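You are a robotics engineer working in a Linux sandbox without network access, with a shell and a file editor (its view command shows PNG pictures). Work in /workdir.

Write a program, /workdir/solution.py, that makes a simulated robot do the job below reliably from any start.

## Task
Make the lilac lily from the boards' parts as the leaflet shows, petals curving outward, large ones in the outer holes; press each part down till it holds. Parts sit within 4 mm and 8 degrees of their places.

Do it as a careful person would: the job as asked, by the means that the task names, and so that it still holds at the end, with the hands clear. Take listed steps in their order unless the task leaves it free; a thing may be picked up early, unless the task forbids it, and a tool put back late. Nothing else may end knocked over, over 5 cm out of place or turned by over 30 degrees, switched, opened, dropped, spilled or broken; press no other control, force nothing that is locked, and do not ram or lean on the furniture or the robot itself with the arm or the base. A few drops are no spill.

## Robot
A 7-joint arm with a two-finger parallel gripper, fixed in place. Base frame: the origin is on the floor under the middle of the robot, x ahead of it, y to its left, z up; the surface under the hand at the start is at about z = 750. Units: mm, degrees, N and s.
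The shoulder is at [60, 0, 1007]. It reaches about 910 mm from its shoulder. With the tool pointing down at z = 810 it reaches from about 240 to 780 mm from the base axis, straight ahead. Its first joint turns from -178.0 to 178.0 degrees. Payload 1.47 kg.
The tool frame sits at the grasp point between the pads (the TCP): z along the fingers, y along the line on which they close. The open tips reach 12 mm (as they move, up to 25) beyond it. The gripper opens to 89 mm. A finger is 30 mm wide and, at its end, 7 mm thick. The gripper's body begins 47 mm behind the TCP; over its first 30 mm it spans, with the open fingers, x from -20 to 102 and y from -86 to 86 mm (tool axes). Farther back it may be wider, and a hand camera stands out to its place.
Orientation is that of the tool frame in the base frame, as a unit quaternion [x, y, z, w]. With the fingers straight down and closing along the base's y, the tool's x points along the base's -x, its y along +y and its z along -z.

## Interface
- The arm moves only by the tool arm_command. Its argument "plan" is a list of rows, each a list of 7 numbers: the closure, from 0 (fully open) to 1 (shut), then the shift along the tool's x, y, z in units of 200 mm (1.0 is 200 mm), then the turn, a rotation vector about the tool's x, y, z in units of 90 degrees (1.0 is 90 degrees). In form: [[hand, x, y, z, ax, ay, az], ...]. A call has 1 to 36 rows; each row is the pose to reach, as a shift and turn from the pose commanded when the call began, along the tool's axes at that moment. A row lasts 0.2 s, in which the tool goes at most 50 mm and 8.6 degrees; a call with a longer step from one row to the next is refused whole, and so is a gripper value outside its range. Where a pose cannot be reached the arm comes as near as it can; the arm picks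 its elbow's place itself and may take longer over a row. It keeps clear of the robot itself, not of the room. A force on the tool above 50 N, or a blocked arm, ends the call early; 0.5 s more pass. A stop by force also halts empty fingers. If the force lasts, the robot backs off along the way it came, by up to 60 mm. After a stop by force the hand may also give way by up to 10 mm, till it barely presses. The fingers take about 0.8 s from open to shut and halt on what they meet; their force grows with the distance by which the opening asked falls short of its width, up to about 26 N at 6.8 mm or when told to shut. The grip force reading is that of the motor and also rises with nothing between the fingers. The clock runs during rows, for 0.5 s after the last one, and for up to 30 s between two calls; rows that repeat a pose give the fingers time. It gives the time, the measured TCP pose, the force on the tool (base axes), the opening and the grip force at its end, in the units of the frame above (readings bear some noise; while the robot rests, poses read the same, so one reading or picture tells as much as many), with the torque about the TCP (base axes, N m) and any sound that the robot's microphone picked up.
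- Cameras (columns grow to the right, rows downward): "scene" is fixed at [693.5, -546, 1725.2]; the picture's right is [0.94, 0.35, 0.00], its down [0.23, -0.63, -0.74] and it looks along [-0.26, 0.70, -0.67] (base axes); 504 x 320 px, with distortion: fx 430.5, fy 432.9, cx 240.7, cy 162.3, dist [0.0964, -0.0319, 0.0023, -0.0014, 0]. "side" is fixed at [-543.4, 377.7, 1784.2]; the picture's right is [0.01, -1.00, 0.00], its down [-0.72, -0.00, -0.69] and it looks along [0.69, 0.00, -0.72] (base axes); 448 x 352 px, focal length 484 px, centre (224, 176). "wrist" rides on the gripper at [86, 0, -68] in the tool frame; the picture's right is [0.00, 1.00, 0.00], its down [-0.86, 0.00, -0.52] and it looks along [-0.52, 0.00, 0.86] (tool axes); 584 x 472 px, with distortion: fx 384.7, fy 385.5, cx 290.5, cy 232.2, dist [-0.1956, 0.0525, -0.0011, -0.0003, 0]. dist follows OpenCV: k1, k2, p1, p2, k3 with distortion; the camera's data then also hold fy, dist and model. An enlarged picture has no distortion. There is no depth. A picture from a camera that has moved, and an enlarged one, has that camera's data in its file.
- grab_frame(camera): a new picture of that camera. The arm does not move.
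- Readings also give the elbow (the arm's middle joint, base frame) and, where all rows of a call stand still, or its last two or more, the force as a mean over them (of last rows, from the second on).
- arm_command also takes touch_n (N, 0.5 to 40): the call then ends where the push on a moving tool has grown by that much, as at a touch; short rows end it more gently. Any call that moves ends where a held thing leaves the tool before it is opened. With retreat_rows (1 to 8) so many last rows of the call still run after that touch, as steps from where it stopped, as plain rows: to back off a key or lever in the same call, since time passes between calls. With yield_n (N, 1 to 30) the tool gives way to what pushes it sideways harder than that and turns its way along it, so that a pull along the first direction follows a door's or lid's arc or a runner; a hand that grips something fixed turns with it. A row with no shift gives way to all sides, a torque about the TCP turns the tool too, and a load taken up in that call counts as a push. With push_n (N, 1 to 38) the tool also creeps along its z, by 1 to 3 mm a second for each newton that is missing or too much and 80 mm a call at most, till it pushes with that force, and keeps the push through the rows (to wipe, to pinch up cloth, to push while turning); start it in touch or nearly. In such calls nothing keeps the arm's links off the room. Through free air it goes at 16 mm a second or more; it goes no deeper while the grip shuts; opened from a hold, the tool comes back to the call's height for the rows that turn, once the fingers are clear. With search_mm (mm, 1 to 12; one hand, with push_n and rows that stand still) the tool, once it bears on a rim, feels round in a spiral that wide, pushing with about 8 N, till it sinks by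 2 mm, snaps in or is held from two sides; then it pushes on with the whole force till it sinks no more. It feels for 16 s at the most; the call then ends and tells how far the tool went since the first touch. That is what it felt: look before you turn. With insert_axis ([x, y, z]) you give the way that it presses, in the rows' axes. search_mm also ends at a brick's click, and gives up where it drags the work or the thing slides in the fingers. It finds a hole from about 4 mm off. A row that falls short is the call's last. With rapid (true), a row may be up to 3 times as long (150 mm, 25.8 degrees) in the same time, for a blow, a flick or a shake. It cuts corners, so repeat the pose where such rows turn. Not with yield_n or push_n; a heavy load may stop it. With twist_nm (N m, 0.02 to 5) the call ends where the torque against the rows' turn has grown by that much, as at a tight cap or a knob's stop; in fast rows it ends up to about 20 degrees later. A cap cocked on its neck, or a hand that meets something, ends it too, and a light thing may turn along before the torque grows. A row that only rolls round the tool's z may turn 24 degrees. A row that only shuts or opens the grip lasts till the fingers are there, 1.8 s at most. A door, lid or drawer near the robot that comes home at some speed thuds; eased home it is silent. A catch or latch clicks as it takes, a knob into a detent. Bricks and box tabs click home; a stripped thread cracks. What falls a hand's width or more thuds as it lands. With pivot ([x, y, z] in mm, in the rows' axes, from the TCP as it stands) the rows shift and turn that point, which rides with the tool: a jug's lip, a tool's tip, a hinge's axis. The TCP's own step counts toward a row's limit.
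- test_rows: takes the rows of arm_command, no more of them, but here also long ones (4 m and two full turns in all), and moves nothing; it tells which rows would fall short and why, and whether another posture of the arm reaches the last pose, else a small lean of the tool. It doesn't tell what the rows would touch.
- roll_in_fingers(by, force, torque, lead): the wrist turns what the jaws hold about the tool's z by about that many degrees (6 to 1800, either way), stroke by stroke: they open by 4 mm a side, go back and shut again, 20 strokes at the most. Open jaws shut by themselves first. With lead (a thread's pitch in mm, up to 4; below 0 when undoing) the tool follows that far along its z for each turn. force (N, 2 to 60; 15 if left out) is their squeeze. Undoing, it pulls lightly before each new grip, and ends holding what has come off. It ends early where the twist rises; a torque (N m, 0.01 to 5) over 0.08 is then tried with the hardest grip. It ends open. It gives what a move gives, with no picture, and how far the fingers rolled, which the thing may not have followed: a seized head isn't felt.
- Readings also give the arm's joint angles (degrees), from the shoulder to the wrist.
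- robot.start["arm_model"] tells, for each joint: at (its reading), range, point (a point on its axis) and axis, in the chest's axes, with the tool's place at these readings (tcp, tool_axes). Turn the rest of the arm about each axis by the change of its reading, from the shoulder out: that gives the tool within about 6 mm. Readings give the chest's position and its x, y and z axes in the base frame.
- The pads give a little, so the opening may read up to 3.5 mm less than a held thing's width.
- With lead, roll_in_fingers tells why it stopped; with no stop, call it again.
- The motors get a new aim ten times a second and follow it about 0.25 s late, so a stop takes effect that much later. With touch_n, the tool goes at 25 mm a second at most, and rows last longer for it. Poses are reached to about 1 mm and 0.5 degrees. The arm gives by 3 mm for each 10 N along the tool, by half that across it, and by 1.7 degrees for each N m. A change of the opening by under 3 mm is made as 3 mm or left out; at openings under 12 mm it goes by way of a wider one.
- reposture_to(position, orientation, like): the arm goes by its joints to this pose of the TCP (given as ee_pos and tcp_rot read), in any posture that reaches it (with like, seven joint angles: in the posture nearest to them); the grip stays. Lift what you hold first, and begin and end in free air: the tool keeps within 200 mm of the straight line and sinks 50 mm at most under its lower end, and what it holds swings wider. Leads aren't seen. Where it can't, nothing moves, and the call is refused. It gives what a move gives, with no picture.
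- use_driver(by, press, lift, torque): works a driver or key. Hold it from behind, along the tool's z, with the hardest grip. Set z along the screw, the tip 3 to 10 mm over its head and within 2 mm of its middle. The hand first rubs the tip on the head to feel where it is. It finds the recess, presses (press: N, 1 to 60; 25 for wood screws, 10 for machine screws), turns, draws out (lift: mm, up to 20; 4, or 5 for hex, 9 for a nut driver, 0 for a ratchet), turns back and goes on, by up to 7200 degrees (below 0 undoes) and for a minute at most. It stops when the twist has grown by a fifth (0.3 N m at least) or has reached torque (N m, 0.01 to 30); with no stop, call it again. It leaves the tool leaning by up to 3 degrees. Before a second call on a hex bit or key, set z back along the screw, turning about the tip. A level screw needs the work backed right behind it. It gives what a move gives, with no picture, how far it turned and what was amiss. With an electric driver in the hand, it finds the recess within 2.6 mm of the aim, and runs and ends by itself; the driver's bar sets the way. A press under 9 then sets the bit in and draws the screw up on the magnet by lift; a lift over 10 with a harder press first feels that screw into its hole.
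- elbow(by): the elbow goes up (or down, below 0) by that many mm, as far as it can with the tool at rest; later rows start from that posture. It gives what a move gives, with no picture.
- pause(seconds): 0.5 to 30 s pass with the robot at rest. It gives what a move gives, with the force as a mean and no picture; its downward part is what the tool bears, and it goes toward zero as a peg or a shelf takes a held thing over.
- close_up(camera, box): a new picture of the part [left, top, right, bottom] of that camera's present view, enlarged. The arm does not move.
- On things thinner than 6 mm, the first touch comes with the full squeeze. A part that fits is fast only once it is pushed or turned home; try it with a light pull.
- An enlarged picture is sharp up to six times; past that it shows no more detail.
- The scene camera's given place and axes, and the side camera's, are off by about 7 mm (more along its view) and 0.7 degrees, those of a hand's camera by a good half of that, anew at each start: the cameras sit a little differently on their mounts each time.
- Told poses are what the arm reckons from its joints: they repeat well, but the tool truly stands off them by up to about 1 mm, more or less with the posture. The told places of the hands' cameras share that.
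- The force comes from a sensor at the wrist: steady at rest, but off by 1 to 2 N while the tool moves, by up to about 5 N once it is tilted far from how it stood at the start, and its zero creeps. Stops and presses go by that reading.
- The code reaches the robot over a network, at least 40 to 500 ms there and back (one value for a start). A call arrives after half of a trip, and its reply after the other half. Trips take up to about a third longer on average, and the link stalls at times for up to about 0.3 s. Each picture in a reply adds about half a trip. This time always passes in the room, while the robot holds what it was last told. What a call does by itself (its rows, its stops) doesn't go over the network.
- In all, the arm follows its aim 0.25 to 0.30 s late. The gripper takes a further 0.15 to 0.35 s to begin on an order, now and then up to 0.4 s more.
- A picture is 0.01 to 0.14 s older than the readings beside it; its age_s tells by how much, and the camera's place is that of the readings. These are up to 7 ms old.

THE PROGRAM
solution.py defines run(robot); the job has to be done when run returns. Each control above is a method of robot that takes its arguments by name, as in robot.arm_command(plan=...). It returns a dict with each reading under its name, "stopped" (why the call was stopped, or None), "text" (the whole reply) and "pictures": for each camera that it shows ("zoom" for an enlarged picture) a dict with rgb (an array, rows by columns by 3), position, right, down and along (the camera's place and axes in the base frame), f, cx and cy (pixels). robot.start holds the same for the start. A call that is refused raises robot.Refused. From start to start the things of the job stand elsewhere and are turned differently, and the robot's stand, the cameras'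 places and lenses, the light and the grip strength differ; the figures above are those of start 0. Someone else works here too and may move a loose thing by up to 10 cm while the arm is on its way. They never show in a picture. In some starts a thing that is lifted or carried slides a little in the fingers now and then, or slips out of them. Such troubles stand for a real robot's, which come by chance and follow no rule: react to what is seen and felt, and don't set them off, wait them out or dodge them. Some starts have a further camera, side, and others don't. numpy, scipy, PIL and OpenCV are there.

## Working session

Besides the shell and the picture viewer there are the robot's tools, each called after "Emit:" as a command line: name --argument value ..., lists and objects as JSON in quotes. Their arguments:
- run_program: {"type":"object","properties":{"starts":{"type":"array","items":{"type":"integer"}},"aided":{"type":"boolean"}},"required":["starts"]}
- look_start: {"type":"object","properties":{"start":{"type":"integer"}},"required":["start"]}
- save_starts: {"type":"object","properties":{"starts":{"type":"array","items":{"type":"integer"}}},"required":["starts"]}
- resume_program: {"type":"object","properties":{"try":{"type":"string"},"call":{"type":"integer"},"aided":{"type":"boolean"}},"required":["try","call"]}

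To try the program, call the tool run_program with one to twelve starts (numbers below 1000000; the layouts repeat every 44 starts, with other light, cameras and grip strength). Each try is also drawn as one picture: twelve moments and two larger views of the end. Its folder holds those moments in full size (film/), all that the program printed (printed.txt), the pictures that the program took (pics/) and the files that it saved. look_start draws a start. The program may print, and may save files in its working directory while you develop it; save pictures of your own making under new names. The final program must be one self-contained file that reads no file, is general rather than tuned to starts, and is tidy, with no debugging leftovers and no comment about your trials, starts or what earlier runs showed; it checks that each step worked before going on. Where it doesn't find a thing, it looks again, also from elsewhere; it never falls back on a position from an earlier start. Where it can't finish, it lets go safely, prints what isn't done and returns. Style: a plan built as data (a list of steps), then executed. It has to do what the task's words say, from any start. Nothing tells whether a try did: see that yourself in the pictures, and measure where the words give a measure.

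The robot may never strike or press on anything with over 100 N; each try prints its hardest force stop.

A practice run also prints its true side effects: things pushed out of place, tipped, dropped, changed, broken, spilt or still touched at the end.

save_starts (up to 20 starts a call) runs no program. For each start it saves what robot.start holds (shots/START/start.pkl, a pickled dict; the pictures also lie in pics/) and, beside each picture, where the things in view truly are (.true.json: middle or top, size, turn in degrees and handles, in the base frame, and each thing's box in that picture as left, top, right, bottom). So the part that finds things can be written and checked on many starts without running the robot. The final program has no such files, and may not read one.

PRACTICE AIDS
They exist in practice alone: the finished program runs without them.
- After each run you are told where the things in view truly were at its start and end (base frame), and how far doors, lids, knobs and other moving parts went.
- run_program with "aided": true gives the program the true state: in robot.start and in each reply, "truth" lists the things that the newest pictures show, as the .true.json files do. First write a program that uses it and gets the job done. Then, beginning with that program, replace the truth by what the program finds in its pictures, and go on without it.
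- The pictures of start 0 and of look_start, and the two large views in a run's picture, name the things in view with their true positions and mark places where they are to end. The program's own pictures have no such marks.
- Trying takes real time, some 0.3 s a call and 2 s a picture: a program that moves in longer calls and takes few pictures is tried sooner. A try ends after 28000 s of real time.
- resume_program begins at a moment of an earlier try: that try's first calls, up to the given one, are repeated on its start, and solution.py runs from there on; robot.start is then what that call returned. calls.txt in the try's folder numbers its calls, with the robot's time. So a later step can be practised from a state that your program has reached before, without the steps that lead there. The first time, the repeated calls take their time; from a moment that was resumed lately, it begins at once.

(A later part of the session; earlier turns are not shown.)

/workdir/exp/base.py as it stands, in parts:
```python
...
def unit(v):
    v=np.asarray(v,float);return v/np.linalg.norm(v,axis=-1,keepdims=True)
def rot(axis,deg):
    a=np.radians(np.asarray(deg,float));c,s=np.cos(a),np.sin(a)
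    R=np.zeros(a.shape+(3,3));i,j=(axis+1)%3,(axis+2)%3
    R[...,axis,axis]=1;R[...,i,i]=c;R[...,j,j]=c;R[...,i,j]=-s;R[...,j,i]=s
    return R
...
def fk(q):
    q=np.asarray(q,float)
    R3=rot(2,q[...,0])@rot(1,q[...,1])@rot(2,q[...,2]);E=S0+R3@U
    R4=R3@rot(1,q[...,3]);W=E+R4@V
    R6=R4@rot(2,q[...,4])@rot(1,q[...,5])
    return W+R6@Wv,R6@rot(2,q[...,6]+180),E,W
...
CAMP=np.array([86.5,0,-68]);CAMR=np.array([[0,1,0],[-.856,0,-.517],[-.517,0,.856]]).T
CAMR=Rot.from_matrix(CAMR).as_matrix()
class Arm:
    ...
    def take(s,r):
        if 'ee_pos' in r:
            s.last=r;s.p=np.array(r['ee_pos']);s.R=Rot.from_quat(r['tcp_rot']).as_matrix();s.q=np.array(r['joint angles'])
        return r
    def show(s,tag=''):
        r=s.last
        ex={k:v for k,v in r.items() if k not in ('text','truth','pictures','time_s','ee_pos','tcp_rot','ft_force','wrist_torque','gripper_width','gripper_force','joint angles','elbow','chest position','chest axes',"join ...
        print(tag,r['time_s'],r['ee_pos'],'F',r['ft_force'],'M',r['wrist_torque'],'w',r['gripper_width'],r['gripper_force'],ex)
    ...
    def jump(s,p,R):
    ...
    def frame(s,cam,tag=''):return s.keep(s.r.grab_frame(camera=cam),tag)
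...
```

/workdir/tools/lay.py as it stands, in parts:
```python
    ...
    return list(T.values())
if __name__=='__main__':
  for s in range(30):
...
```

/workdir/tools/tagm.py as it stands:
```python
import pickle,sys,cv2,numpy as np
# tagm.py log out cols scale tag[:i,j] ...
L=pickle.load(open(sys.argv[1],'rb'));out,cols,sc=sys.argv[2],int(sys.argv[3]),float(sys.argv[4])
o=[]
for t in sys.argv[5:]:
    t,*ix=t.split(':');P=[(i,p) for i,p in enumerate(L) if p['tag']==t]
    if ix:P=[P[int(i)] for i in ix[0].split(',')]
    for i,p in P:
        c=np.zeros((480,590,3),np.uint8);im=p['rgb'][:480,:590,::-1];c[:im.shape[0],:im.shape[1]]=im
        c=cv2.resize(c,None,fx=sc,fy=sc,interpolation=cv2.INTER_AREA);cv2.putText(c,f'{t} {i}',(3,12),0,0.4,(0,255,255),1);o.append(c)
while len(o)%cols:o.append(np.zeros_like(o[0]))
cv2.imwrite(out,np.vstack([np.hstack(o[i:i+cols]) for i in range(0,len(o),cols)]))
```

View /workdir/view/m2.png

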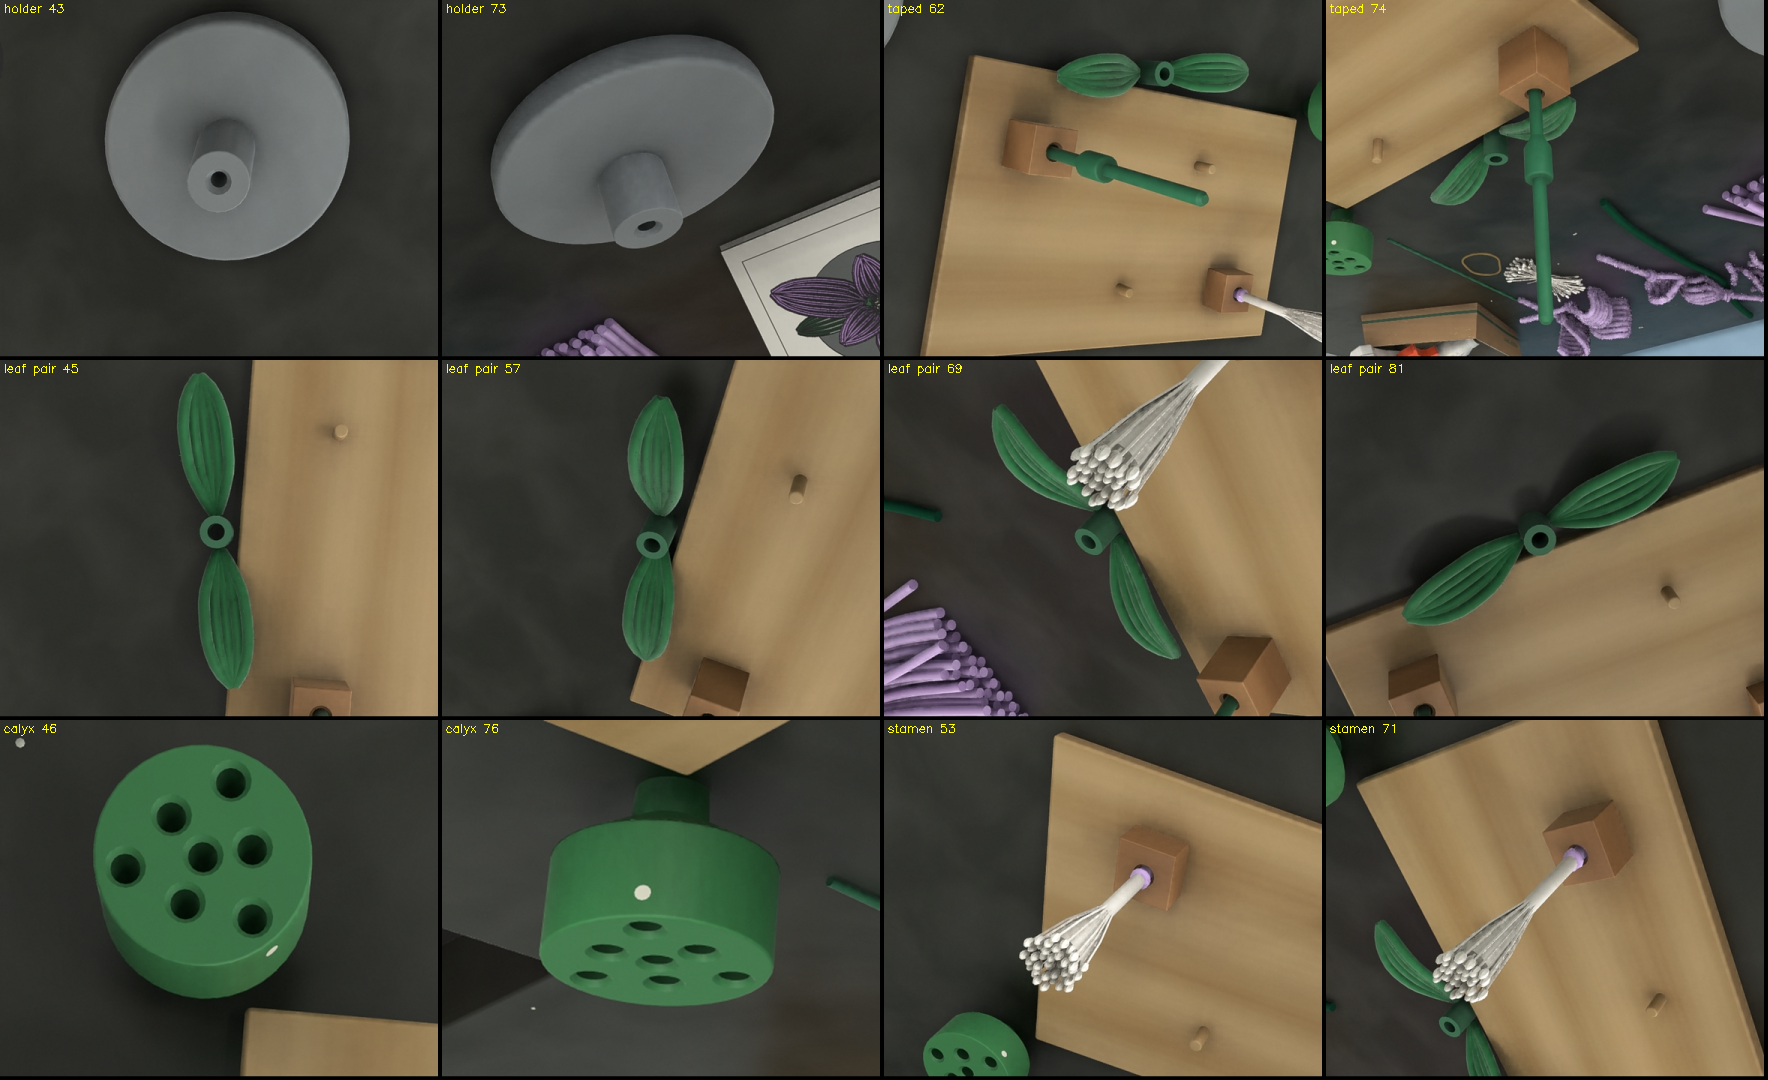

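```bash
cd /workdir; python3 tools/tagm.py runs/005_start24/log.pkl view/m2.png 4 .75 l3:0,1,2,3 l4:0,1 s5:0,1 s6:0,1,2 s7:0
```

```text
(no output)
```

View /workdir/view/m2.png

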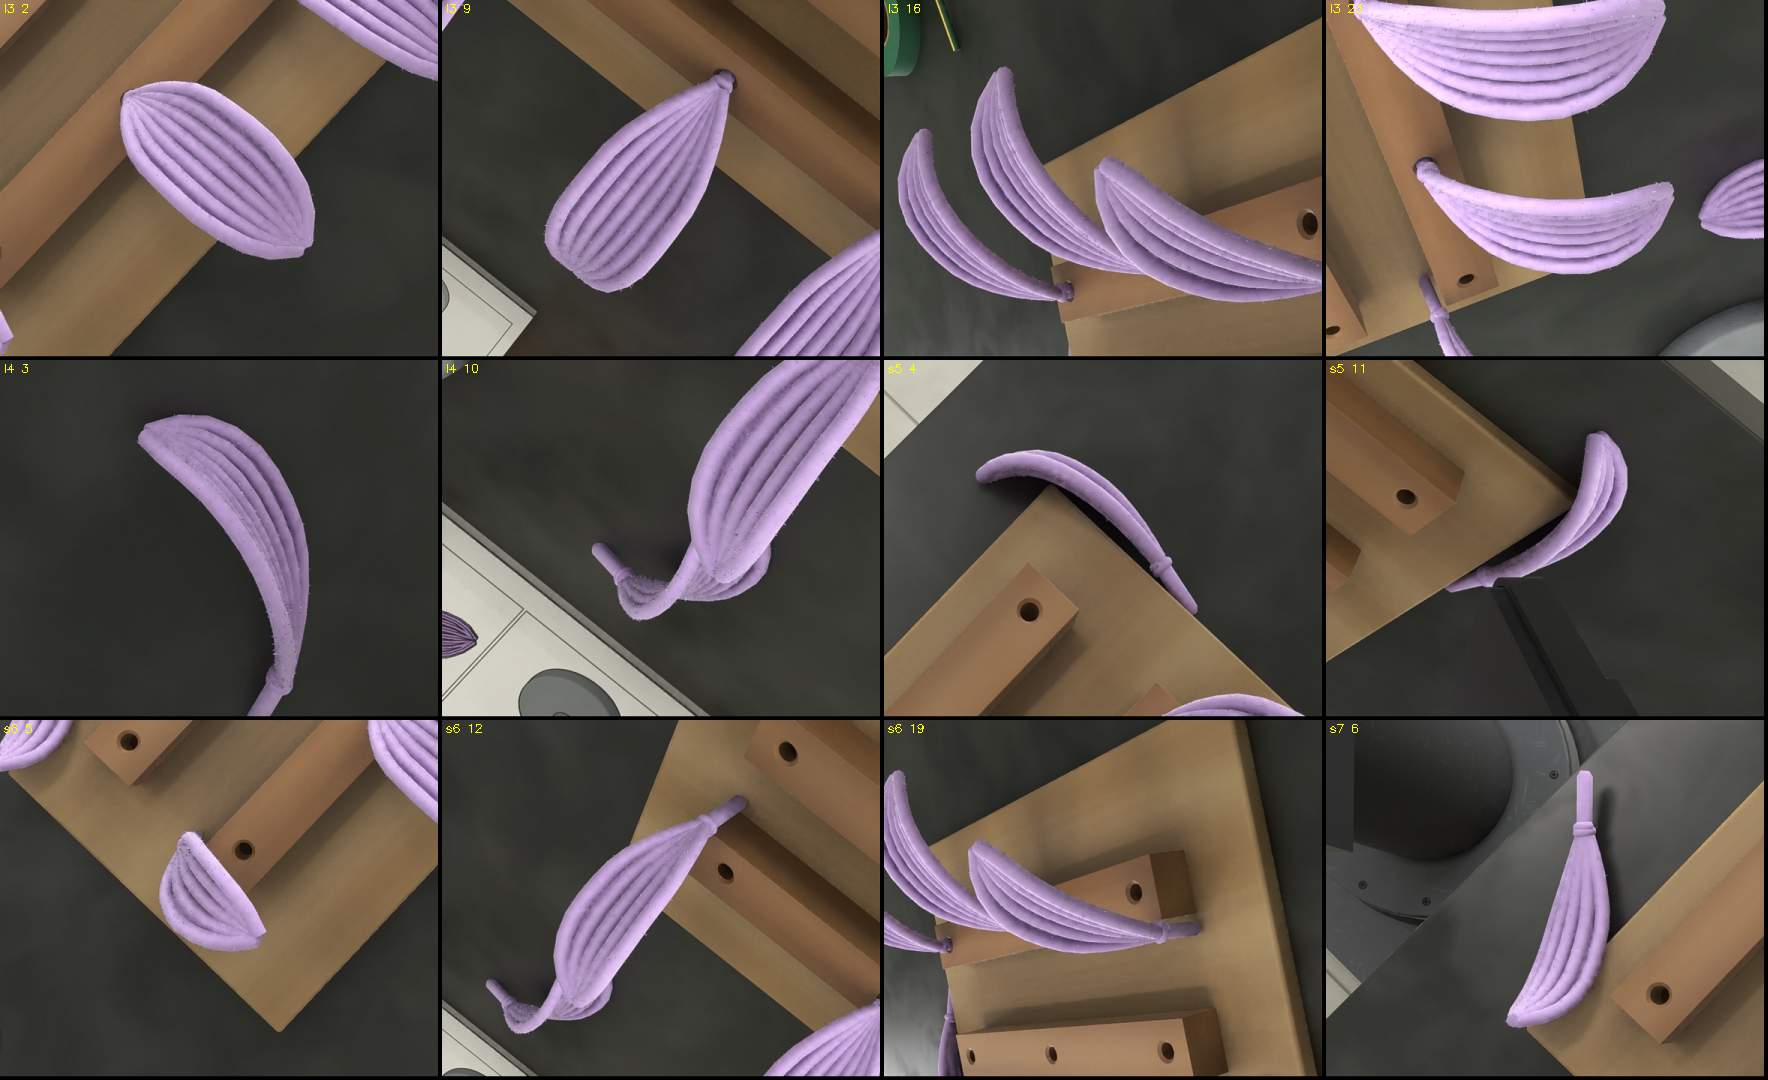

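```bash
cd /workdir; cat > exp/vis.py <<'E'
from scipy.spatial import cKDTree
def pose(R=np.eye(3),p=(0,0,0)):
    T=np.eye(4);T[:3,:3]=R;T[:3,3]=p;return T
def nudge(x):return pose(Rot.from_rotvec(x[3:6],degrees=True).as_matrix(),x[:3])
def inv(T):return pose(T[:3,:3].T,-T[:3,:3].T@T[:3,3])
def apply(T,P):return P@T[:3,:3].T+T[:3,3]
class Shape:
    def __init__(s):s.pts=np.zeros((0,3));s.hulls=[]
    def add(s,grid):
        i=len(s.pts)+np.arange(grid.size//3).reshape(grid.shape[:-1]);s.pts=np.vstack([s.pts,grid.reshape(-1,3)]);return i
    def turned(s,prof,n=16):
        a=np.arange(n)*2*np.pi/n;r,z=np.array(prof,float).T;r=r*2/(1+np.cos(np.pi/n))
        i=s.add(np.stack([r[:,None]*np.cos(a),r[:,None]*np.sin(a),z[:,None]+0*a],-1))
        s.hulls+=[i[k:k+2].ravel() for k in range(len(r)-1)];return s
    def blade(s,y0,z0,L,a0,a1,a2,r,cup,w,turn=0):
        w=np.asarray(w);n=len(w);t=np.linspace(0,1,n);ang=lambda t:np.radians(a0+a1*t+a2*t*t)
        m=ang((t[1:]+t[:-1])/2);c=np.c_[np.zeros(n),y0+np.r_[0,np.cumsum(np.sin(m))]*L/(n-1),z0+np.r_[0,np.cumsum(np.cos(m))]*L/(n-1)]
        N=np.c_[0*t,-np.cos(ang(t)),np.sin(ang(t))];u=np.linspace(-1,1,5);X=np.array([1.,0,0])
        g=c[:,None]+(w[:,None]*u)[...,None]*X+((cup[0]*w+cup[1]*w*w/10)[:,None]*u*u)[...,None]*N[:,None]
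        a=np.arange(8)*np.pi/4
        g=g[:,:,None]+r*1.04*(np.cos(a)[:,None]*X+np.sin(a)[:,None]*N[:,None,None])
        i=s.add(g@rot(2,turn).T)
        s.hulls+=[i[k:k+2,j:j+2].ravel() for k in range(n-1) for j in range(4)];return s
def lilac(rgb):
    r,g,b=np.moveaxis(rgb,-1,0);return (np.minimum(b-g,1.6*(r-g))>.035*(r+g+b)+3)
def green(rgb):
    r,g,b=np.moveaxis(rgb,-1,0);return (g-r>.1*(r+g+b)+2)&(g-b>.04*(r+g+b))
def grey(rgb):
    r,g,b=np.moveaxis(rgb,-1,0);return (g>62)&(abs(r-b)<.15*g)&(abs(r-g)<.12*g)
def white(rgb):
    r,g,b=np.moveaxis(rgb,-1,0);return (g>85)&(b>.78*r)&(r>.9*g)
class View:
    def __init__(s,pic):
        s.rgb=cv2.GaussianBlur(pic['rgb'].astype(np.float32),(0,0),.8);s.f=pic['f'];s.c=np.array([pic['cx'],pic['cy']])-.5
        s.told=pose(Rot.from_matrix(np.c_[pic['right'],pic['down'],pic['along']]).as_matrix(),pic['position']);s.pic=pic;s.masks={}
    def mask(s,fn):
        if fn not in s.masks:s.masks[fn]=cv2.medianBlur(fn(s.rgb).astype(np.uint8),3).astype(np.float32)
        return s.masks[fn]
    def px(s,X):return X[...,:2]/X[...,2:]*s.f+s.c
def outline(shape,T,v,step=6):
    X=apply(T,shape.pts);u=v.px(X);H,W=v.rgb.shape[:2]
    m=np.zeros((H,W),np.uint8);ui=np.round(u*16).astype(np.int32)
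    for h in shape.hulls:cv2.fillConvexPoly(m,cv2.convexHull(ui[h]),1,8,4)
    P=[];N=[]
    for c in cv2.findContours(m,cv2.RETR_LIST,cv2.CHAIN_APPROX_NONE)[0]:
        c=c[:,0].astype(float)
        if len(c)<20:continue
        i=np.arange(0,len(c),step);n=len(c);t=c[(i+4)%n]-c[i-4]+1e-9
        P.append((c[i]+c[i-1]+c[(i+1)%n])/3);N.append(unit(np.c_[-t[:,1],t[:,0]]))
    if not P:return None
    P=np.vstack(P);N=np.vstack(N);ok=(P>6).all(1)&(P<[W-7,H-7]).all(1);P,N=P[ok],N[ok]
    if len(P)<3:return None
    j=cKDTree(u).query(P)[1]
    return P,N,j,np.c_[(P-v.c)/v.f,np.ones(len(P))]*X[j,2:]
def edges(v,fn,P,N,reach):
    k=np.arange(-reach-4,reach+5);g=(P[:,None]+N[:,None]*k[:,None]).astype(np.float32)
    m=cv2.remap(v.mask(fn),g,None,cv2.INTER_LINEAR,borderMode=cv2.BORDER_REPLICATE)
    c=cv2.remap(v.rgb,g,None,cv2.INTER_LINEAR,borderMode=cv2.BORDER_REPLICATE)
    cr=(m[:,3:-5]>.5)&(m[:,4:-4]<=.5);kk=k[4:-4]
    j=np.where(cr,abs(kk-.5),1e3).argmin(1)+4;ok=cr.any(1)
    gr=((c[:,1:]-c[:,:-1])**2).sum(2);i=np.arange(len(P))[:,None];jj=j[:,None]+np.arange(-4,3)
    w=gr[i,jj]**2+1e-9
    return (w*(k[jj]+.5)).sum(1)/w.sum(1),ok
E
cat > exp/fitmodel.py <<'E'
exec(open('/workdir/exp/base.py').read());exec(open('/workdir/exp/vis.py').read())
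import sys
L=pickle.load(open('/workdir/runs/005_start24/log.pkl','rb'));TR=L[0]['truth']
import json
def petal(p):
    pr,pl,cr,ch=p[:4]
    return Shape().turned([(pr-.8,0),(pr,1),(pr,pl/2),(pr,pl),(cr,pl+.6),(cr,pl+ch-.6),(pr,pl+ch)]).blade(*p[4:11],p[11:13],p[13:])
def leaf(p):
    s=Shape().turned([(p[0],0),(p[0],p[1]/2),(p[0],p[1])],24)
    return s.blade(*p[2:9],p[9:11],p[11:],90).blade(*p[2:9],p[9:11],p[11:],-90)
def calyx(p):return Shape().turned([(p[0],0),(p[0],p[1]),(p[2],p[3]),(p[2],p[4]-.4),(p[2]-.4,p[4])],48)
def holder(p):return Shape().turned([(p[0],0),(p[0],p[1]-1),(p[0]-1,p[1]),(p[2],p[1]),(p[2],p[3])],64)
def stem(p):return Shape().turned([(p[0],30),(p[0],p[1]),(p[2],p[3]),(p[2],p[4]),(p[0],p[4]+.1),(p[0],95),(p[0],115),(p[0],138),(p[5],140)])
def stamen(p):return Shape().turned([(p[0],28),(p[0],45),(p[0],p[1]),(p[2],p[3]),(p[4],104)])
t=np.linspace(0,1,13);wp=np.sin(np.pi*t**1.1)**.8;wp[-1]=0
SH=dict(large=(petal,np.r_[2.5,18,3.5,3, 0,20,100,10,90,0,2.5,.4,0,1+15*wp],lilac),small=(petal,np.r_[2.5,18,3.5,3, 0,20,85,5,30,40,2.5,.4,0,1+10*wp],lilac),
 leaf=(leaf,np.r_[6.5,18,6,8,65,55,60,0,2,.3,0,1+9*wp],green),calyx=(calyx,np.r_[8,14,23,16,38.],green),holder=(holder,np.r_[55,14,12,50.],grey),stem=(stem,np.r_[3,52,6,56,72,2.],green),stamen=(stamen,np.r_[3,62,10,98,8.],white))
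def P(yaw,c,off):return pose(rot(2,yaw),np.array(c)-rot(2,yaw)@off)
OB={'l2':['large',P(-44,[185,545,796],[0,33,38])],'l3':['large',P(-44,[239,493,796],[0,33,38])],'s6':['small',P(-27,[277,412,802],[0,20,44])],
'holder':['holder',P(0,[511,370,775],[0,0,25])],'taped':['stem',P(0,[560,237,828],[0,0,70])],'leaf pair':['leaf',P(-34,[649,221,762],[0,0,12])],'calyx':['calyx',P(0,[757,113,769],[0,0,19])],'stamen':['stamen',P(0,[619,74,811],[0,0,52])]}
V=[View(p) for p in L if p['tag'] not in('pb','sb')]
st=sorted(set(tuple(v.pic['p']) for v in V))
for v in V:v.st=st.index(tuple(v.pic['p']))
mount=np.eye(4);jit=np.zeros((len(st),6));par={k:v[1].copy() for k,v in SH.items()}
def cam(v):return v.told@mount@nudge(jit[v.st])
def step(reach,sig,free_shape,jsig,obs=None):
    global mount,jit
    off={};n=6+jit.size
    for k in OB:off[k]=n;n+=6
    for k in SH:off['S'+k]=n;n+=len(par[k])
    A=np.zeros((n,n));b=np.zeros(n);res={}
    sh={k:SH[k][0](par[k]) for k in SH}
    dS={k:np.stack([(SH[k][0](par[k]+1e-3*e).pts-sh[k].pts)*1e3 for e in np.eye(len(par[k]))],-1) for k in SH}
    for v in V:
        k=v.pic['tag']
        if k not in OB:continue
        kind,T=OB[k];C=inv(cam(v))@T;o=outline(sh[kind],C,v)
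        if o is None:continue
        Pp,N,j,X=o;d,ok=edges(v,SH[kind][2],Pp,N,reach);r=d*X[:,2]/v.f
        g=np.c_[N,-(N*X[:,:2]).sum(1)/X[:,2]];J=np.zeros((len(r),n))
        J[:,:6]=J[:,6+6*v.st:12+6*v.st]=-np.c_[g,np.radians(np.cross(X,g))]
        go=g@C[:3,:3];J[:,off[k]:off[k]+6]=np.c_[go,np.radians(np.cross(apply(inv(C),X),go))]
        if free_shape:J[:,off['S'+kind]:off['S'+kind]+len(par[kind])]=np.einsum('ni,nip->np',go,dS[kind][j])
        w=ok/(1+(r/sig)**2)**2/.5**2;A+=J.T@(J*w[:,None]);b+=J.T@(w*r);res.setdefault(k,[]).append(np.where(ok,r,9))
    pr=np.full(n,1e-1);pr[6:6+jit.size]=np.tile(1/np.array([1,1,1,.1,.1,.1])**2/jsig**2,len(st));b[6:6+jit.size]-=pr[6:6+jit.size]*jit.ravel()
    for k in SH:
        s=slice(off['S'+k],off['S'+k]+len(par[k]));pr[s]=.02;b[s]-=.002*(par[k]-SH[k][1])
    x=np.linalg.solve(A+np.diag(pr)+1e-4*np.diag(np.diag(A)),b)
    mount=mount@nudge(x[:6]);jit+=x[6:6+jit.size].reshape(-1,6)
    for k in OB:OB[k][1]=OB[k][1]@nudge(x[off[k]:off[k]+6])
    if free_shape:
        for k in SH:par[k]+=x[off['S'+k]:off['S'+k]+len(par[k])]
    return {k:round(float(np.median(abs(np.concatenate(r)))),3) for k,r in res.items()}
def draw(tags,fn='/workdir/view/m.png',sc=.5,cols=6):
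    o=[]
    for k in tags:
        for v in [v for v in V if v.pic['tag']==k][:6]:
            im=np.zeros((480,590,3),np.uint8);i=v.pic['rgb'][:480,:590,::-1];im[:i.shape[0],:i.shape[1]]=i
            r=outline(SH[OB[k][0]][0](par[OB[k][0]]),inv(cam(v))@OB[k][1],v)
            if r:
                for p in r[0]:cv2.circle(im,tuple(np.round(p).astype(int)),2,(0,0,255),-1)
            o.append(cv2.resize(im,None,fx=sc,fy=sc,interpolation=cv2.INTER_AREA))
    while len(o)%cols:o.append(0*o[0])
    cv2.imwrite(fn,np.vstack([np.hstack(o[i:i+cols]) for i in range(0,len(o),cols)]))
if __name__=='__main__':
    for reach,sig,fs,n in ((60,8,0,6),(40,3,1,8),(20,1,1,10),(10,.5,1,15)):
        for i in range(n):r=step(reach,sig,fs,.01)
        print(r)
    print('mount',mount[:3,3],Rot.from_matrix(mount[:3,:3]).as_rotvec(degrees=True))
    for i in range(10):r=step(10,.4,1,.5)
    print(r);print(jit)
    print('mount',mount[:3,3],Rot.from_matrix(mount[:3,:3]).as_rotvec(degrees=True))
    for k in par:print(k,par[k],np.ptp(SH[k][0](par[k]).pts,axis=0))
    for k in OB:print(k,OB[k][1][:3,3],OB[k][1][:3,2])
    pickle.dump((mount,jit,par,OB),open('/workdir/exp/fit1.pkl','wb'))
    draw(['l3','s6','leaf pair','calyx'])
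E
time python3 exp/fitmodel.py
```

```text
{'l2': 0.985, 'l3': 0.932, 's6': 0.643, 'holder': 0.807, 'taped': 0.212, 'leaf pair': 0.915, 'calyx': 0.319, 'stamen': 0.492}
{'l2': 0.139, 'l3': 0.134, 's6': 0.145, 'holder': 0.68, 'taped': 0.137, 'leaf pair': 0.163, 'calyx': 0.166, 'stamen': 0.362}
{'l2': 0.137, 'l3': 0.125, 's6': 0.122, 'holder': 0.246, 'taped': 0.162, 'leaf pair': 0.168, 'calyx': 0.119, 'stamen': 0.314}
{'l2': 0.139, 'l3': 0.137, 's6': 0.113, 'holder': 0.238, 'taped': 0.166, 'leaf pair': 0.168, 'calyx': 0.109, 'stamen': 0.237}
mount [ 1.85  0.63 -2.03] [-0.37  0.04  0.46]
{'l2': 0.106, 'l3': 0.103, 's6': 0.098, 'holder': 0.131, 'taped': 0.094, 'leaf pair': 0.131, 'calyx': 0.055, 'stamen': 0.205}
[[ 0.15 -0.13  0.01  0.01  0.    0.  ]
 [-0.02  0.14  0.05 -0.01 -0.   -0.01]
 [ 0.16  0.05 -0.05 -0.    0.    0.  ]
 [-0.01  0.03 -0.01  0.    0.01  0.  ]
 [ 0.01 -0.07 -0.09  0.01 -0.   -0.01]
 [ 0.06 -0.09  0.11  0.01  0.02  0.  ]
 [-0.08 -0.04 -0.12 -0.03  0.   -0.02]
 [ 0.08  0.32  0.02 -0.01 -0.01 -0.  ]
 [-0.16  0.13 -0.16  0.   -0.    0.  ]
 [ 0.07 -0.13  0.38  0.01 -0.01 -0.  ]
 [ 0.09  0.05 -0.2  -0.01  0.    0.  ]
 [-0.2  -0.03  0.04  0.   -0.02 -0.01]
 [-0.15 -0.23  0.02  0.02 -0.01  0.04]]
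mount [1.51 0.84 1.57] [-0.32  0.1   0.36]
large [ 3.01  3.82  3.92  2.32 -0.45  7.09 87.99 24.12 23.7  64.53  2.3   0.31  0.03  1.76  5.64  8.96 11.69 14.05 15.23 15.55 15.84 15.71 14.42 12.09  7.85  1.31] [36.48 71.12 59.38]
small [ 2.59 18.39  3.92  3.47  0.06 23.56 74.14  8.75 -9.92 80.25  2.38  0.37 -0.06  1.91  4.21  6.31  8.01  9.67 10.46 10.7  10.91 10.77  9.82  8.26  5.27  0.81] [26.77 39.28 86.16]
leaf [ 6.77 16.23  7.33  0.43 62.29 58.3   6.91 48.33  2.51 -0.03  0.28 -1.14  2.8   4.6   6.24  7.69  8.46  8.69  8.81  8.67  7.81  6.45  4.19  0.62] [133.63  22.84  22.27]
calyx [ 7.34 11.38 22.61 21.13 41.42] [45.27 45.27 41.42]
holder [54.01 12.03 12.74 45.65] [108.08 108.08  45.65]
stem [ 2.87 56.18  5.97 61.73 77.1   2.91] [ 12.06  12.06 110.  ]
stamen [ 2.74 58.25  6.83 81.41  9.38] [18.94 18.94 76.  ]
l2 [162.87 519.07 774.65] [0.02 0.02 1.  ]
l3 [216.03 468.19 774.57] [0.02 0.02 1.  ]
s6 [265.08 397.35 759.14] [0.09 0.   1.  ]
holder [512.53 367.31 753.77] [-0. -0.  1.]
taped [563.38 236.44 754.64] [-0.03 -0.    1.  ]
leaf pair [648.63 220.28 754.05] [0.   0.01 1.  ]
calyx [755.62 115.06 746.52] [-0. -0.  1.]
stamen [619.22  76.73 755.68] [-0.   -0.01  1.  ]
real	0m4.448s
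user	0m8.077s
sys	0m0.339s
```

View /workdir/view/m.png

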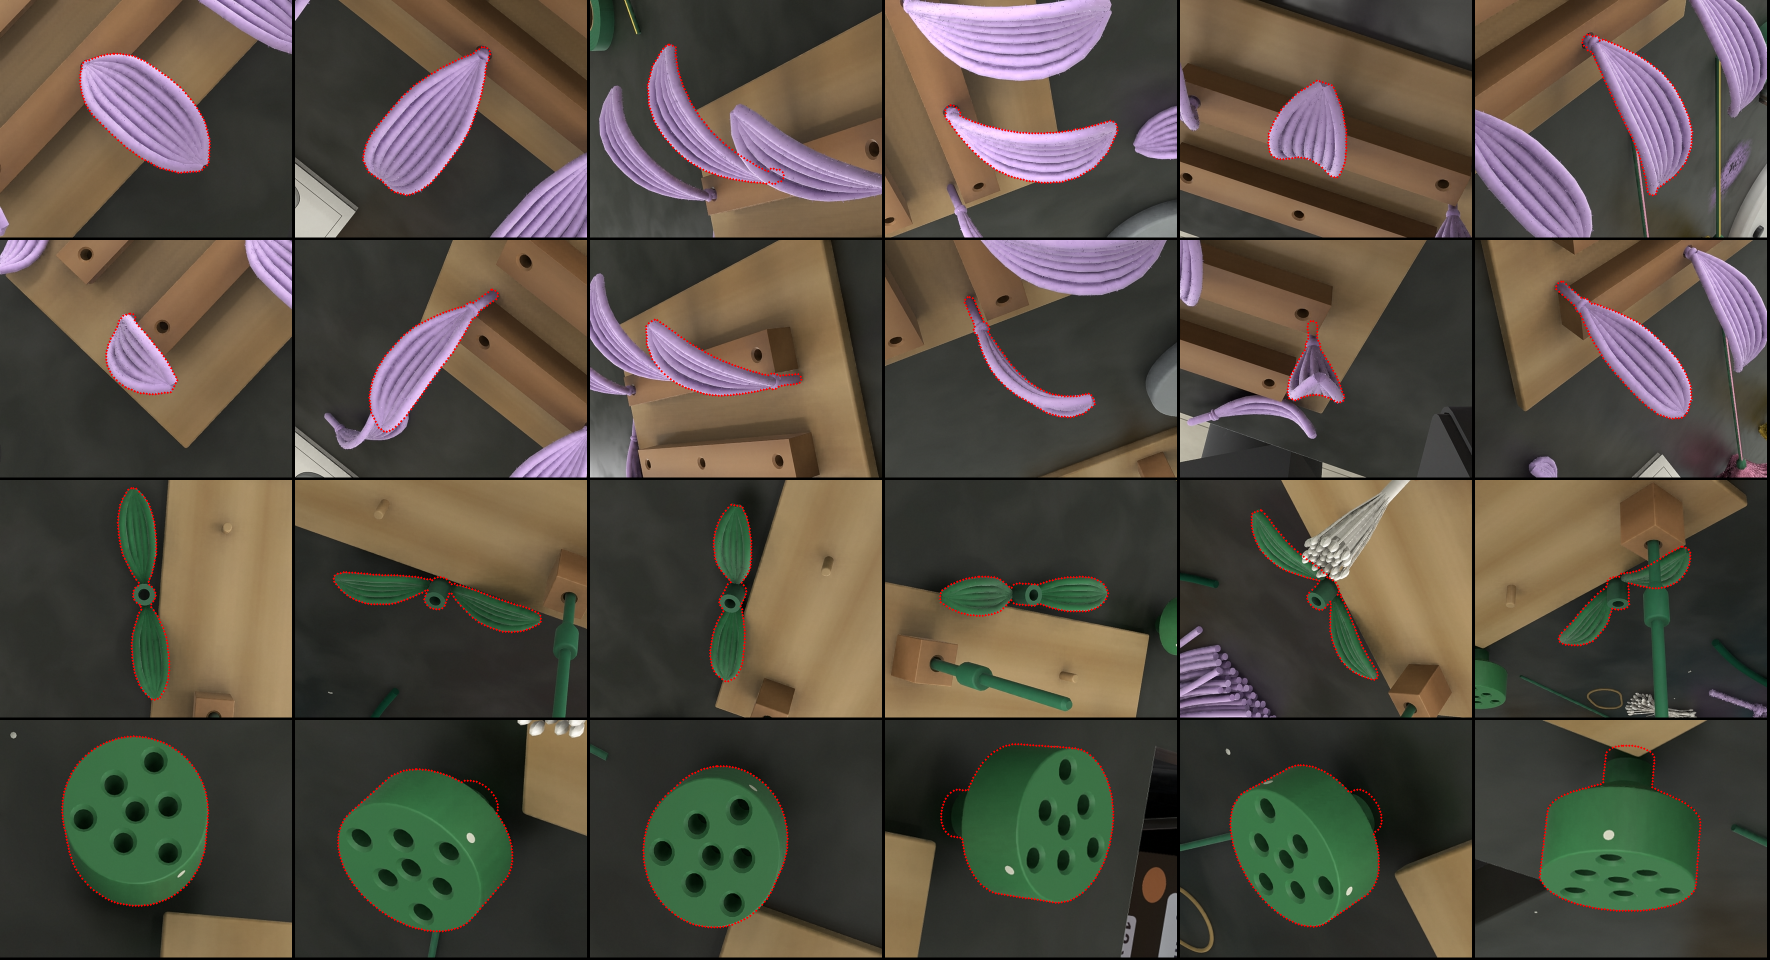

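```bash
cd /workdir; cat >> exp/vis.py <<'E'
def depth_field(v,fn):
    key=(fn,'sd')
    if key not in v.masks:
        m=v.mask(fn).astype(np.uint8)
        sd=cv2.GaussianBlur(cv2.distanceTransform(1-m,cv2.DIST_L2,5)-cv2.distanceTransform(m,cv2.DIST_L2,5).clip(0,500),(0,0),1)
        gy,gx=np.gradient(sd);v.masks[key]=np.dstack([sd,gx,gy])
    return v.masks[key]
def swarm(pts,views,fn,R,t,iters=25):
    """pts centred; R (n,3,3), t (n,3)"""
    for it in range(iters+1):
        A=np.zeros((len(R),6,6));b=np.zeros((len(R),6));cost=np.zeros(len(R));arm=np.einsum('nij,kj->nki',R,pts);sig=max(2,12*.85**it)
        for v,C in views:
            X=(arm+t[:,None]-C[:3,3])@C[:3,:3];u=np.round(v.px(X)).astype(int);F=depth_field(v,fn);H,W=F.shape[:2]
            ins=(u>=0).all(-1)&(u<[W,H]).all(-1);s=F[u[...,1].clip(0,H-1),u[...,0].clip(0,W-1)]
            r=np.maximum(s[...,0]*X[...,2]/v.f,0)*ins;w=(r>0)/(1+(r/sig)**2)
            g=np.dstack([s[...,1:],-(s[...,1:]*X[...,:2]).sum(-1)/X[...,2]])@C[:3,:3].T
            J=np.concatenate([g,np.cross(arm,g)/30],-1);Jw=(J*w[...,None]).transpose(0,2,1)
            A+=Jw@J;b-=(Jw@r[...,None])[...,0];cost+=(np.minimum(r,5)+1.*~ins).mean(1)
        if it==iters:break
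        x=1.4*np.linalg.solve(A+.5*np.eye(6),b[...,None])[...,0];t=t+x[:,:3];R=Rot.from_rotvec(x[:,3:]/30).as_matrix()@R
    return R,t,cost/len(views)
def spread(P,n):
    i=[int(np.linalg.norm(P-P.mean(0),axis=1).argmax())];d=np.linalg.norm(P-P[i[0]],axis=1)
    while len(i)<n:i.append(int(d.argmax()));d=np.minimum(d,np.linalg.norm(P-P[i[-1]],axis=1))
    return P[i]
E
cat > exp/fit2.py <<'E'
__name__='x';exec(open('/workdir/exp/fitmodel.py').read())
mount,jit,par0,OB=pickle.load(open('/workdir/exp/fit1.pkl','rb'));par.update(par0)
par['large'][:4]=par['small'][:4];par['large'][5]+=16;OB['l2'][1][2,3]-=16;OB['l3'][1][2,3]-=16
def calyx(p):return Shape().turned([(p[0],0),(p[0],p[1]),(23,p[2]),(23,38-p[3]),(23-p[3],38)],48)
def holder(p):return Shape().turned([(55,0),(55,p[0]-p[2]),(55-p[2],p[0]),(p[1],p[0]),(p[1],50)],64)
def leaf(p):
    s=Shape().turned([(p[0],0),(p[0],p[1]/2),(p[0],p[1])],24)
    return s.blade(*p[2:9],p[9:11],p[11:],90).blade(*p[2:9],p[9:11],p[11:],-90)
SH['calyx']=(calyx,np.r_[8,10,18,.4],green);SH['holder']=(holder,np.r_[16,13,1.],grey)
for k in('calyx','holder'):par[k]=SH[k][1].copy();OB[k][1][2,3]=750
rng=np.random.default_rng(0)
for k in('l4','s5','s7'):
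    kind='large' if k[0]=='l' else 'small';pts=spread(petal(par[kind]).pts,40);c=pts.mean(0);t0=time.time()
    R,t,cost=swarm(pts-c,[(v,cam(v)) for v in V if v.pic['tag']==k],lilac,Rot.random(300,rng).as_matrix(),np.tile(TR[int(k[1])]['centre'],(300,1)))
    i=cost.argmin();print(k,np.sort(cost)[[0,1,2,5,10,20,40,80]],time.time()-t0);OB[k]=[kind,pose(R[i],t[i]-R[i]@c)]
for reach,sig,fs,n in ((30,2,0,6),(20,1,1,10),(10,.4,1,35)):
    for i in range(n):r=step(reach,sig,fs,.2)
print(r)
print('mount',mount[:3,3],Rot.from_matrix(mount[:3,:3]).as_rotvec(degrees=True))
for k in par:print(k,par[k].round(2).tolist(),np.ptp(SH[k][0](par[k]).pts,axis=0))
for k in OB:
    Pm=SH[OB[k][0]][0](par[OB[k][0]]).pts;T=OB[k][1]
    print(k,T[:3,3],'up in part',T[2,:3],'tilt %.1f'%np.degrees(np.arccos(T[2,2])),'zmin %.2f'%apply(T,Pm)[:,2].min(),apply(T,(Pm.min(0)+Pm.max(0))/2),'yaw %.0f'%np.degrees(np.arctan2(T[1,0],T[0,0])))
pickle.dump((mount,jit,par,OB),open('/workdir/exp/fit2.pkl','wb'))
draw(['l4','holder','taped','stamen'])
E
time python3 exp/fit2.py
```

```text
l4 [0.07 0.07 0.07 0.07 0.07 0.07 0.07 0.07] 0.32692384719848633
s5 [0.07 0.07 0.07 0.07 0.07 0.07 0.07 0.08] 0.31000423431396484
s7 [0.01 0.01 0.01 0.01 0.01 0.01 0.01 0.01] 0.3057703971862793
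{'l2': 0.124, 'l3': 0.117, 'l4': 0.112, 's5': 0.141, 's6': 0.1, 's7': 0.095, 'holder': 0.137, 'taped': 0.095, 'leaf pair': 0.134, 'calyx': 0.053, 'stamen': 0.22}
mount [ 1.68  0.96 -5.64] [-0.31  0.08  0.39]
large [2.68, 18.87, 3.96, 2.51, -0.57, 22.23, 89.97, 23.71, 20.77, 66.87, 2.36, 0.31, 0.03, 1.7, 5.69, 9.11, 11.91, 14.31, 15.54, 15.92, 16.18, 16.05, 14.75, 12.32, 7.99, 1.34] [37.29 71.73 76.84]
small [2.74, 18.4, 3.88, 4.39, -0.1, 23.6, 76.23, 9.53, -13.64, 83.29, 2.45, 0.36, -0.04, 1.69, 4.2, 6.36, 8.14, 9.77, 10.65, 10.87, 11.03, 10.97, 10.04, 8.38, 5.3, 0.81] [27.14 40.01 88.05]
leaf [6.93, 16.49, 7.49, 0.54, 63.16, 59.24, 7.47, 44.64, 2.5, -0.0, 0.29, -0.59, 2.91, 4.73, 6.41, 7.89, 8.63, 8.89, 9.03, 8.87, 8.03, 6.63, 4.3, 0.64] [135.94  23.27  22.51]
calyx [7.47, 10.0, 17.73, -0.06] [46.18 46.18 38.06]
holder [12.84, 7.9, 1.75] [110.07 110.07  50.  ]
stem [2.92, 54.02, 6.09, 60.15, 75.71, 2.85] [ 12.29  12.29 110.  ]
stamen [2.79, 57.95, 6.81, 80.23, 9.55] [19.28 19.28 76.  ]
l2 [161.08 519.82 759.56] up in part [ 0.   -0.05  1.  ] tilt 3.1 zmin 759.46 [184.56 544.3  796.18] yaw -44
l3 [215.3  467.86 759.49] up in part [-0.   -0.06  1.  ] tilt 3.2 zmin 759.39 [238.85 492.29 796.1 ] yaw -44
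s6 [266.02 396.13 758.91] up in part [-0.08 -0.04  1.  ] tilt 5.1 zmin 758.73 [277.05 410.7  802.07] yaw -26
holder [510.63 370.19 753.35] up in part [ 0. -0.  1.] tilt 0.0 zmin 753.31 [510.61 370.2  778.35] yaw -2
taped [562.24 236.92 756.95] up in part [0.03 0.   1.  ] tilt 1.7 zmin 786.85 [559.77 236.74 841.91] yaw -2
leaf pair [649.12 220.45 753.5 ] up in part [ 0. -0.  1.] tilt 0.3 zmin 751.79 [649.13 220.5  763.06] yaw -34
calyx [758.11 113.2  749.53] up in part [ 0. -0.  1.] tilt 0.3 zmin 749.49 [758.02 113.21 768.56] yaw -2
stamen [619.03  74.29 756.82] up in part [0.   0.01 1.  ] tilt 0.4 zmin 784.80 [618.95  73.83 822.82] yaw -4
l4 [473.15 496.93 752.28] up in part [-0.91 -0.25  0.33] tilt 71.0 zmin 749.92 [425.27 483.57 756.84] yaw 117
s5 [113.31 538.82 752.67] up in part [-0.84 -0.51  0.21] tilt 77.9 zmin 749.19 [ 86.37 500.48 753.72] yaw 147
s7 [148.   343.33 762.47] up in part [ 0.37  0.91 -0.18] tilt 100.2 zmin 749.07 [193.53 334.56 769.36] yaw 82
real	0m6.630s
user	0m11.536s
sys	0m0.356s
```

View /workdir/view/m.png

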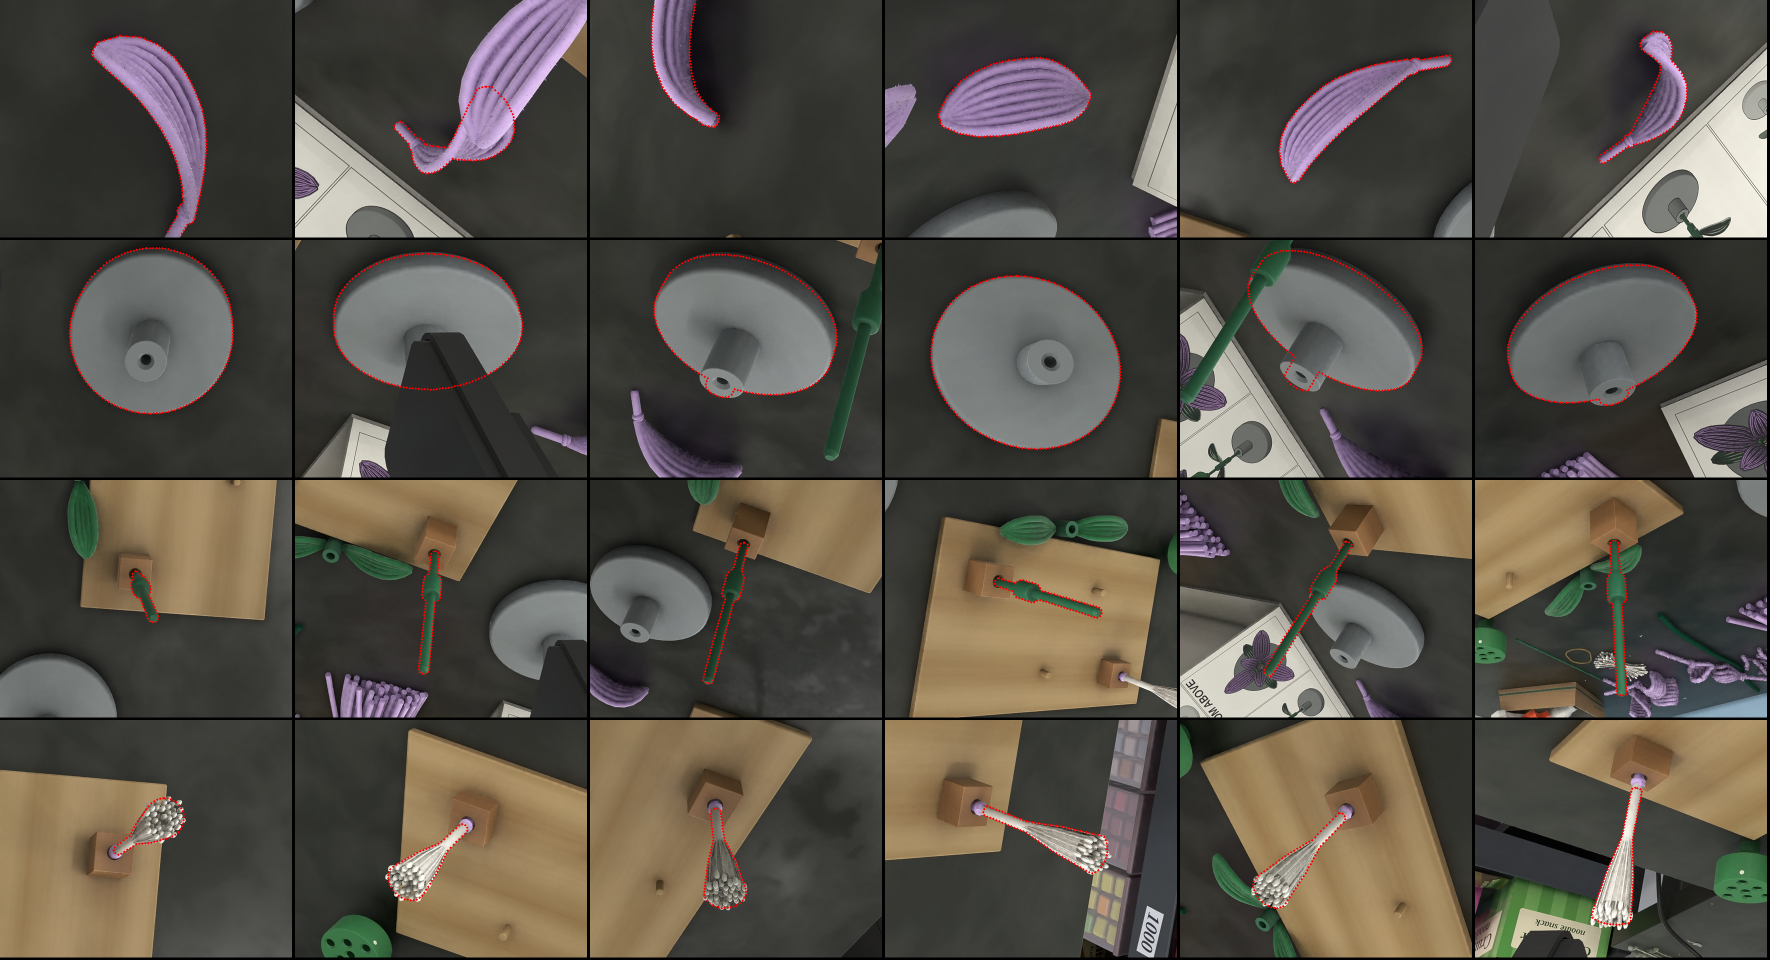

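```bash
cd /workdir
cat > exp/e3.py <<'E'
def run(robot):
    a=Arm(robot);a.cams=robot.start['pictures'];print(time.time()%10000)
    R=np.diag([-1.,1,-1])@rot(2,30);p=np.array([400,100,1050.])
    a.jump(p,R);C=pose(R,p)
    for d in [(0,0,0,0,0,0)]+[(3,0,0,0,0,0)]*3+[(0,0,3,0,0,0),(0,.5,0,0,0,0),(0,40,0,0,0,0),(0,0,40,0,0,0),(0,0,0,0,0,20),(0,0,0,8,0,0)]:
        d=np.array(d,float);a.take(robot.arm_command(plan=[[0,*(d[:3]/200),*(d[3:]/90)]]));C=C@nudge(d)
        e0=a.p-C[:3,3]
        a.take(robot.pause(seconds=.5))
        v=View(a.frame('wrist'));Tc=v.told@inv(pose(CAMR,CAMP))
        print(d,'ee0',e0,'ee',a.p-C[:3,3],Rot.from_matrix(a.R@C[:3,:3].T).as_rotvec(degrees=True),'cam',Tc[:3,3]-C[:3,3],Rot.from_matrix(Tc[:3,:3]@C[:3,:3].T).as_rotvec(degrees=True),'fk',fk(a.q)[0]-C[:3,3]) if robot.start['ee_pos'][0]<200 else None
    print(time.time()%10000)
    t=time.time();A=np.random.rand(300,300)
    for i in range(200):np.sin(A)
    import os;print('cpu',time.time()-t,os.cpu_count())
E
cat exp/base.py exp/vis.py exp/e3.py > solution.py; python3 -c "
import time,numpy as np
t=time.time();A=np.random.rand(300,300)
for i in range(200):np.sin(A)
print(time.time()-t, time.time()%10000)"
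```

```text
0.15823960304260254 1062.9829173088074
```

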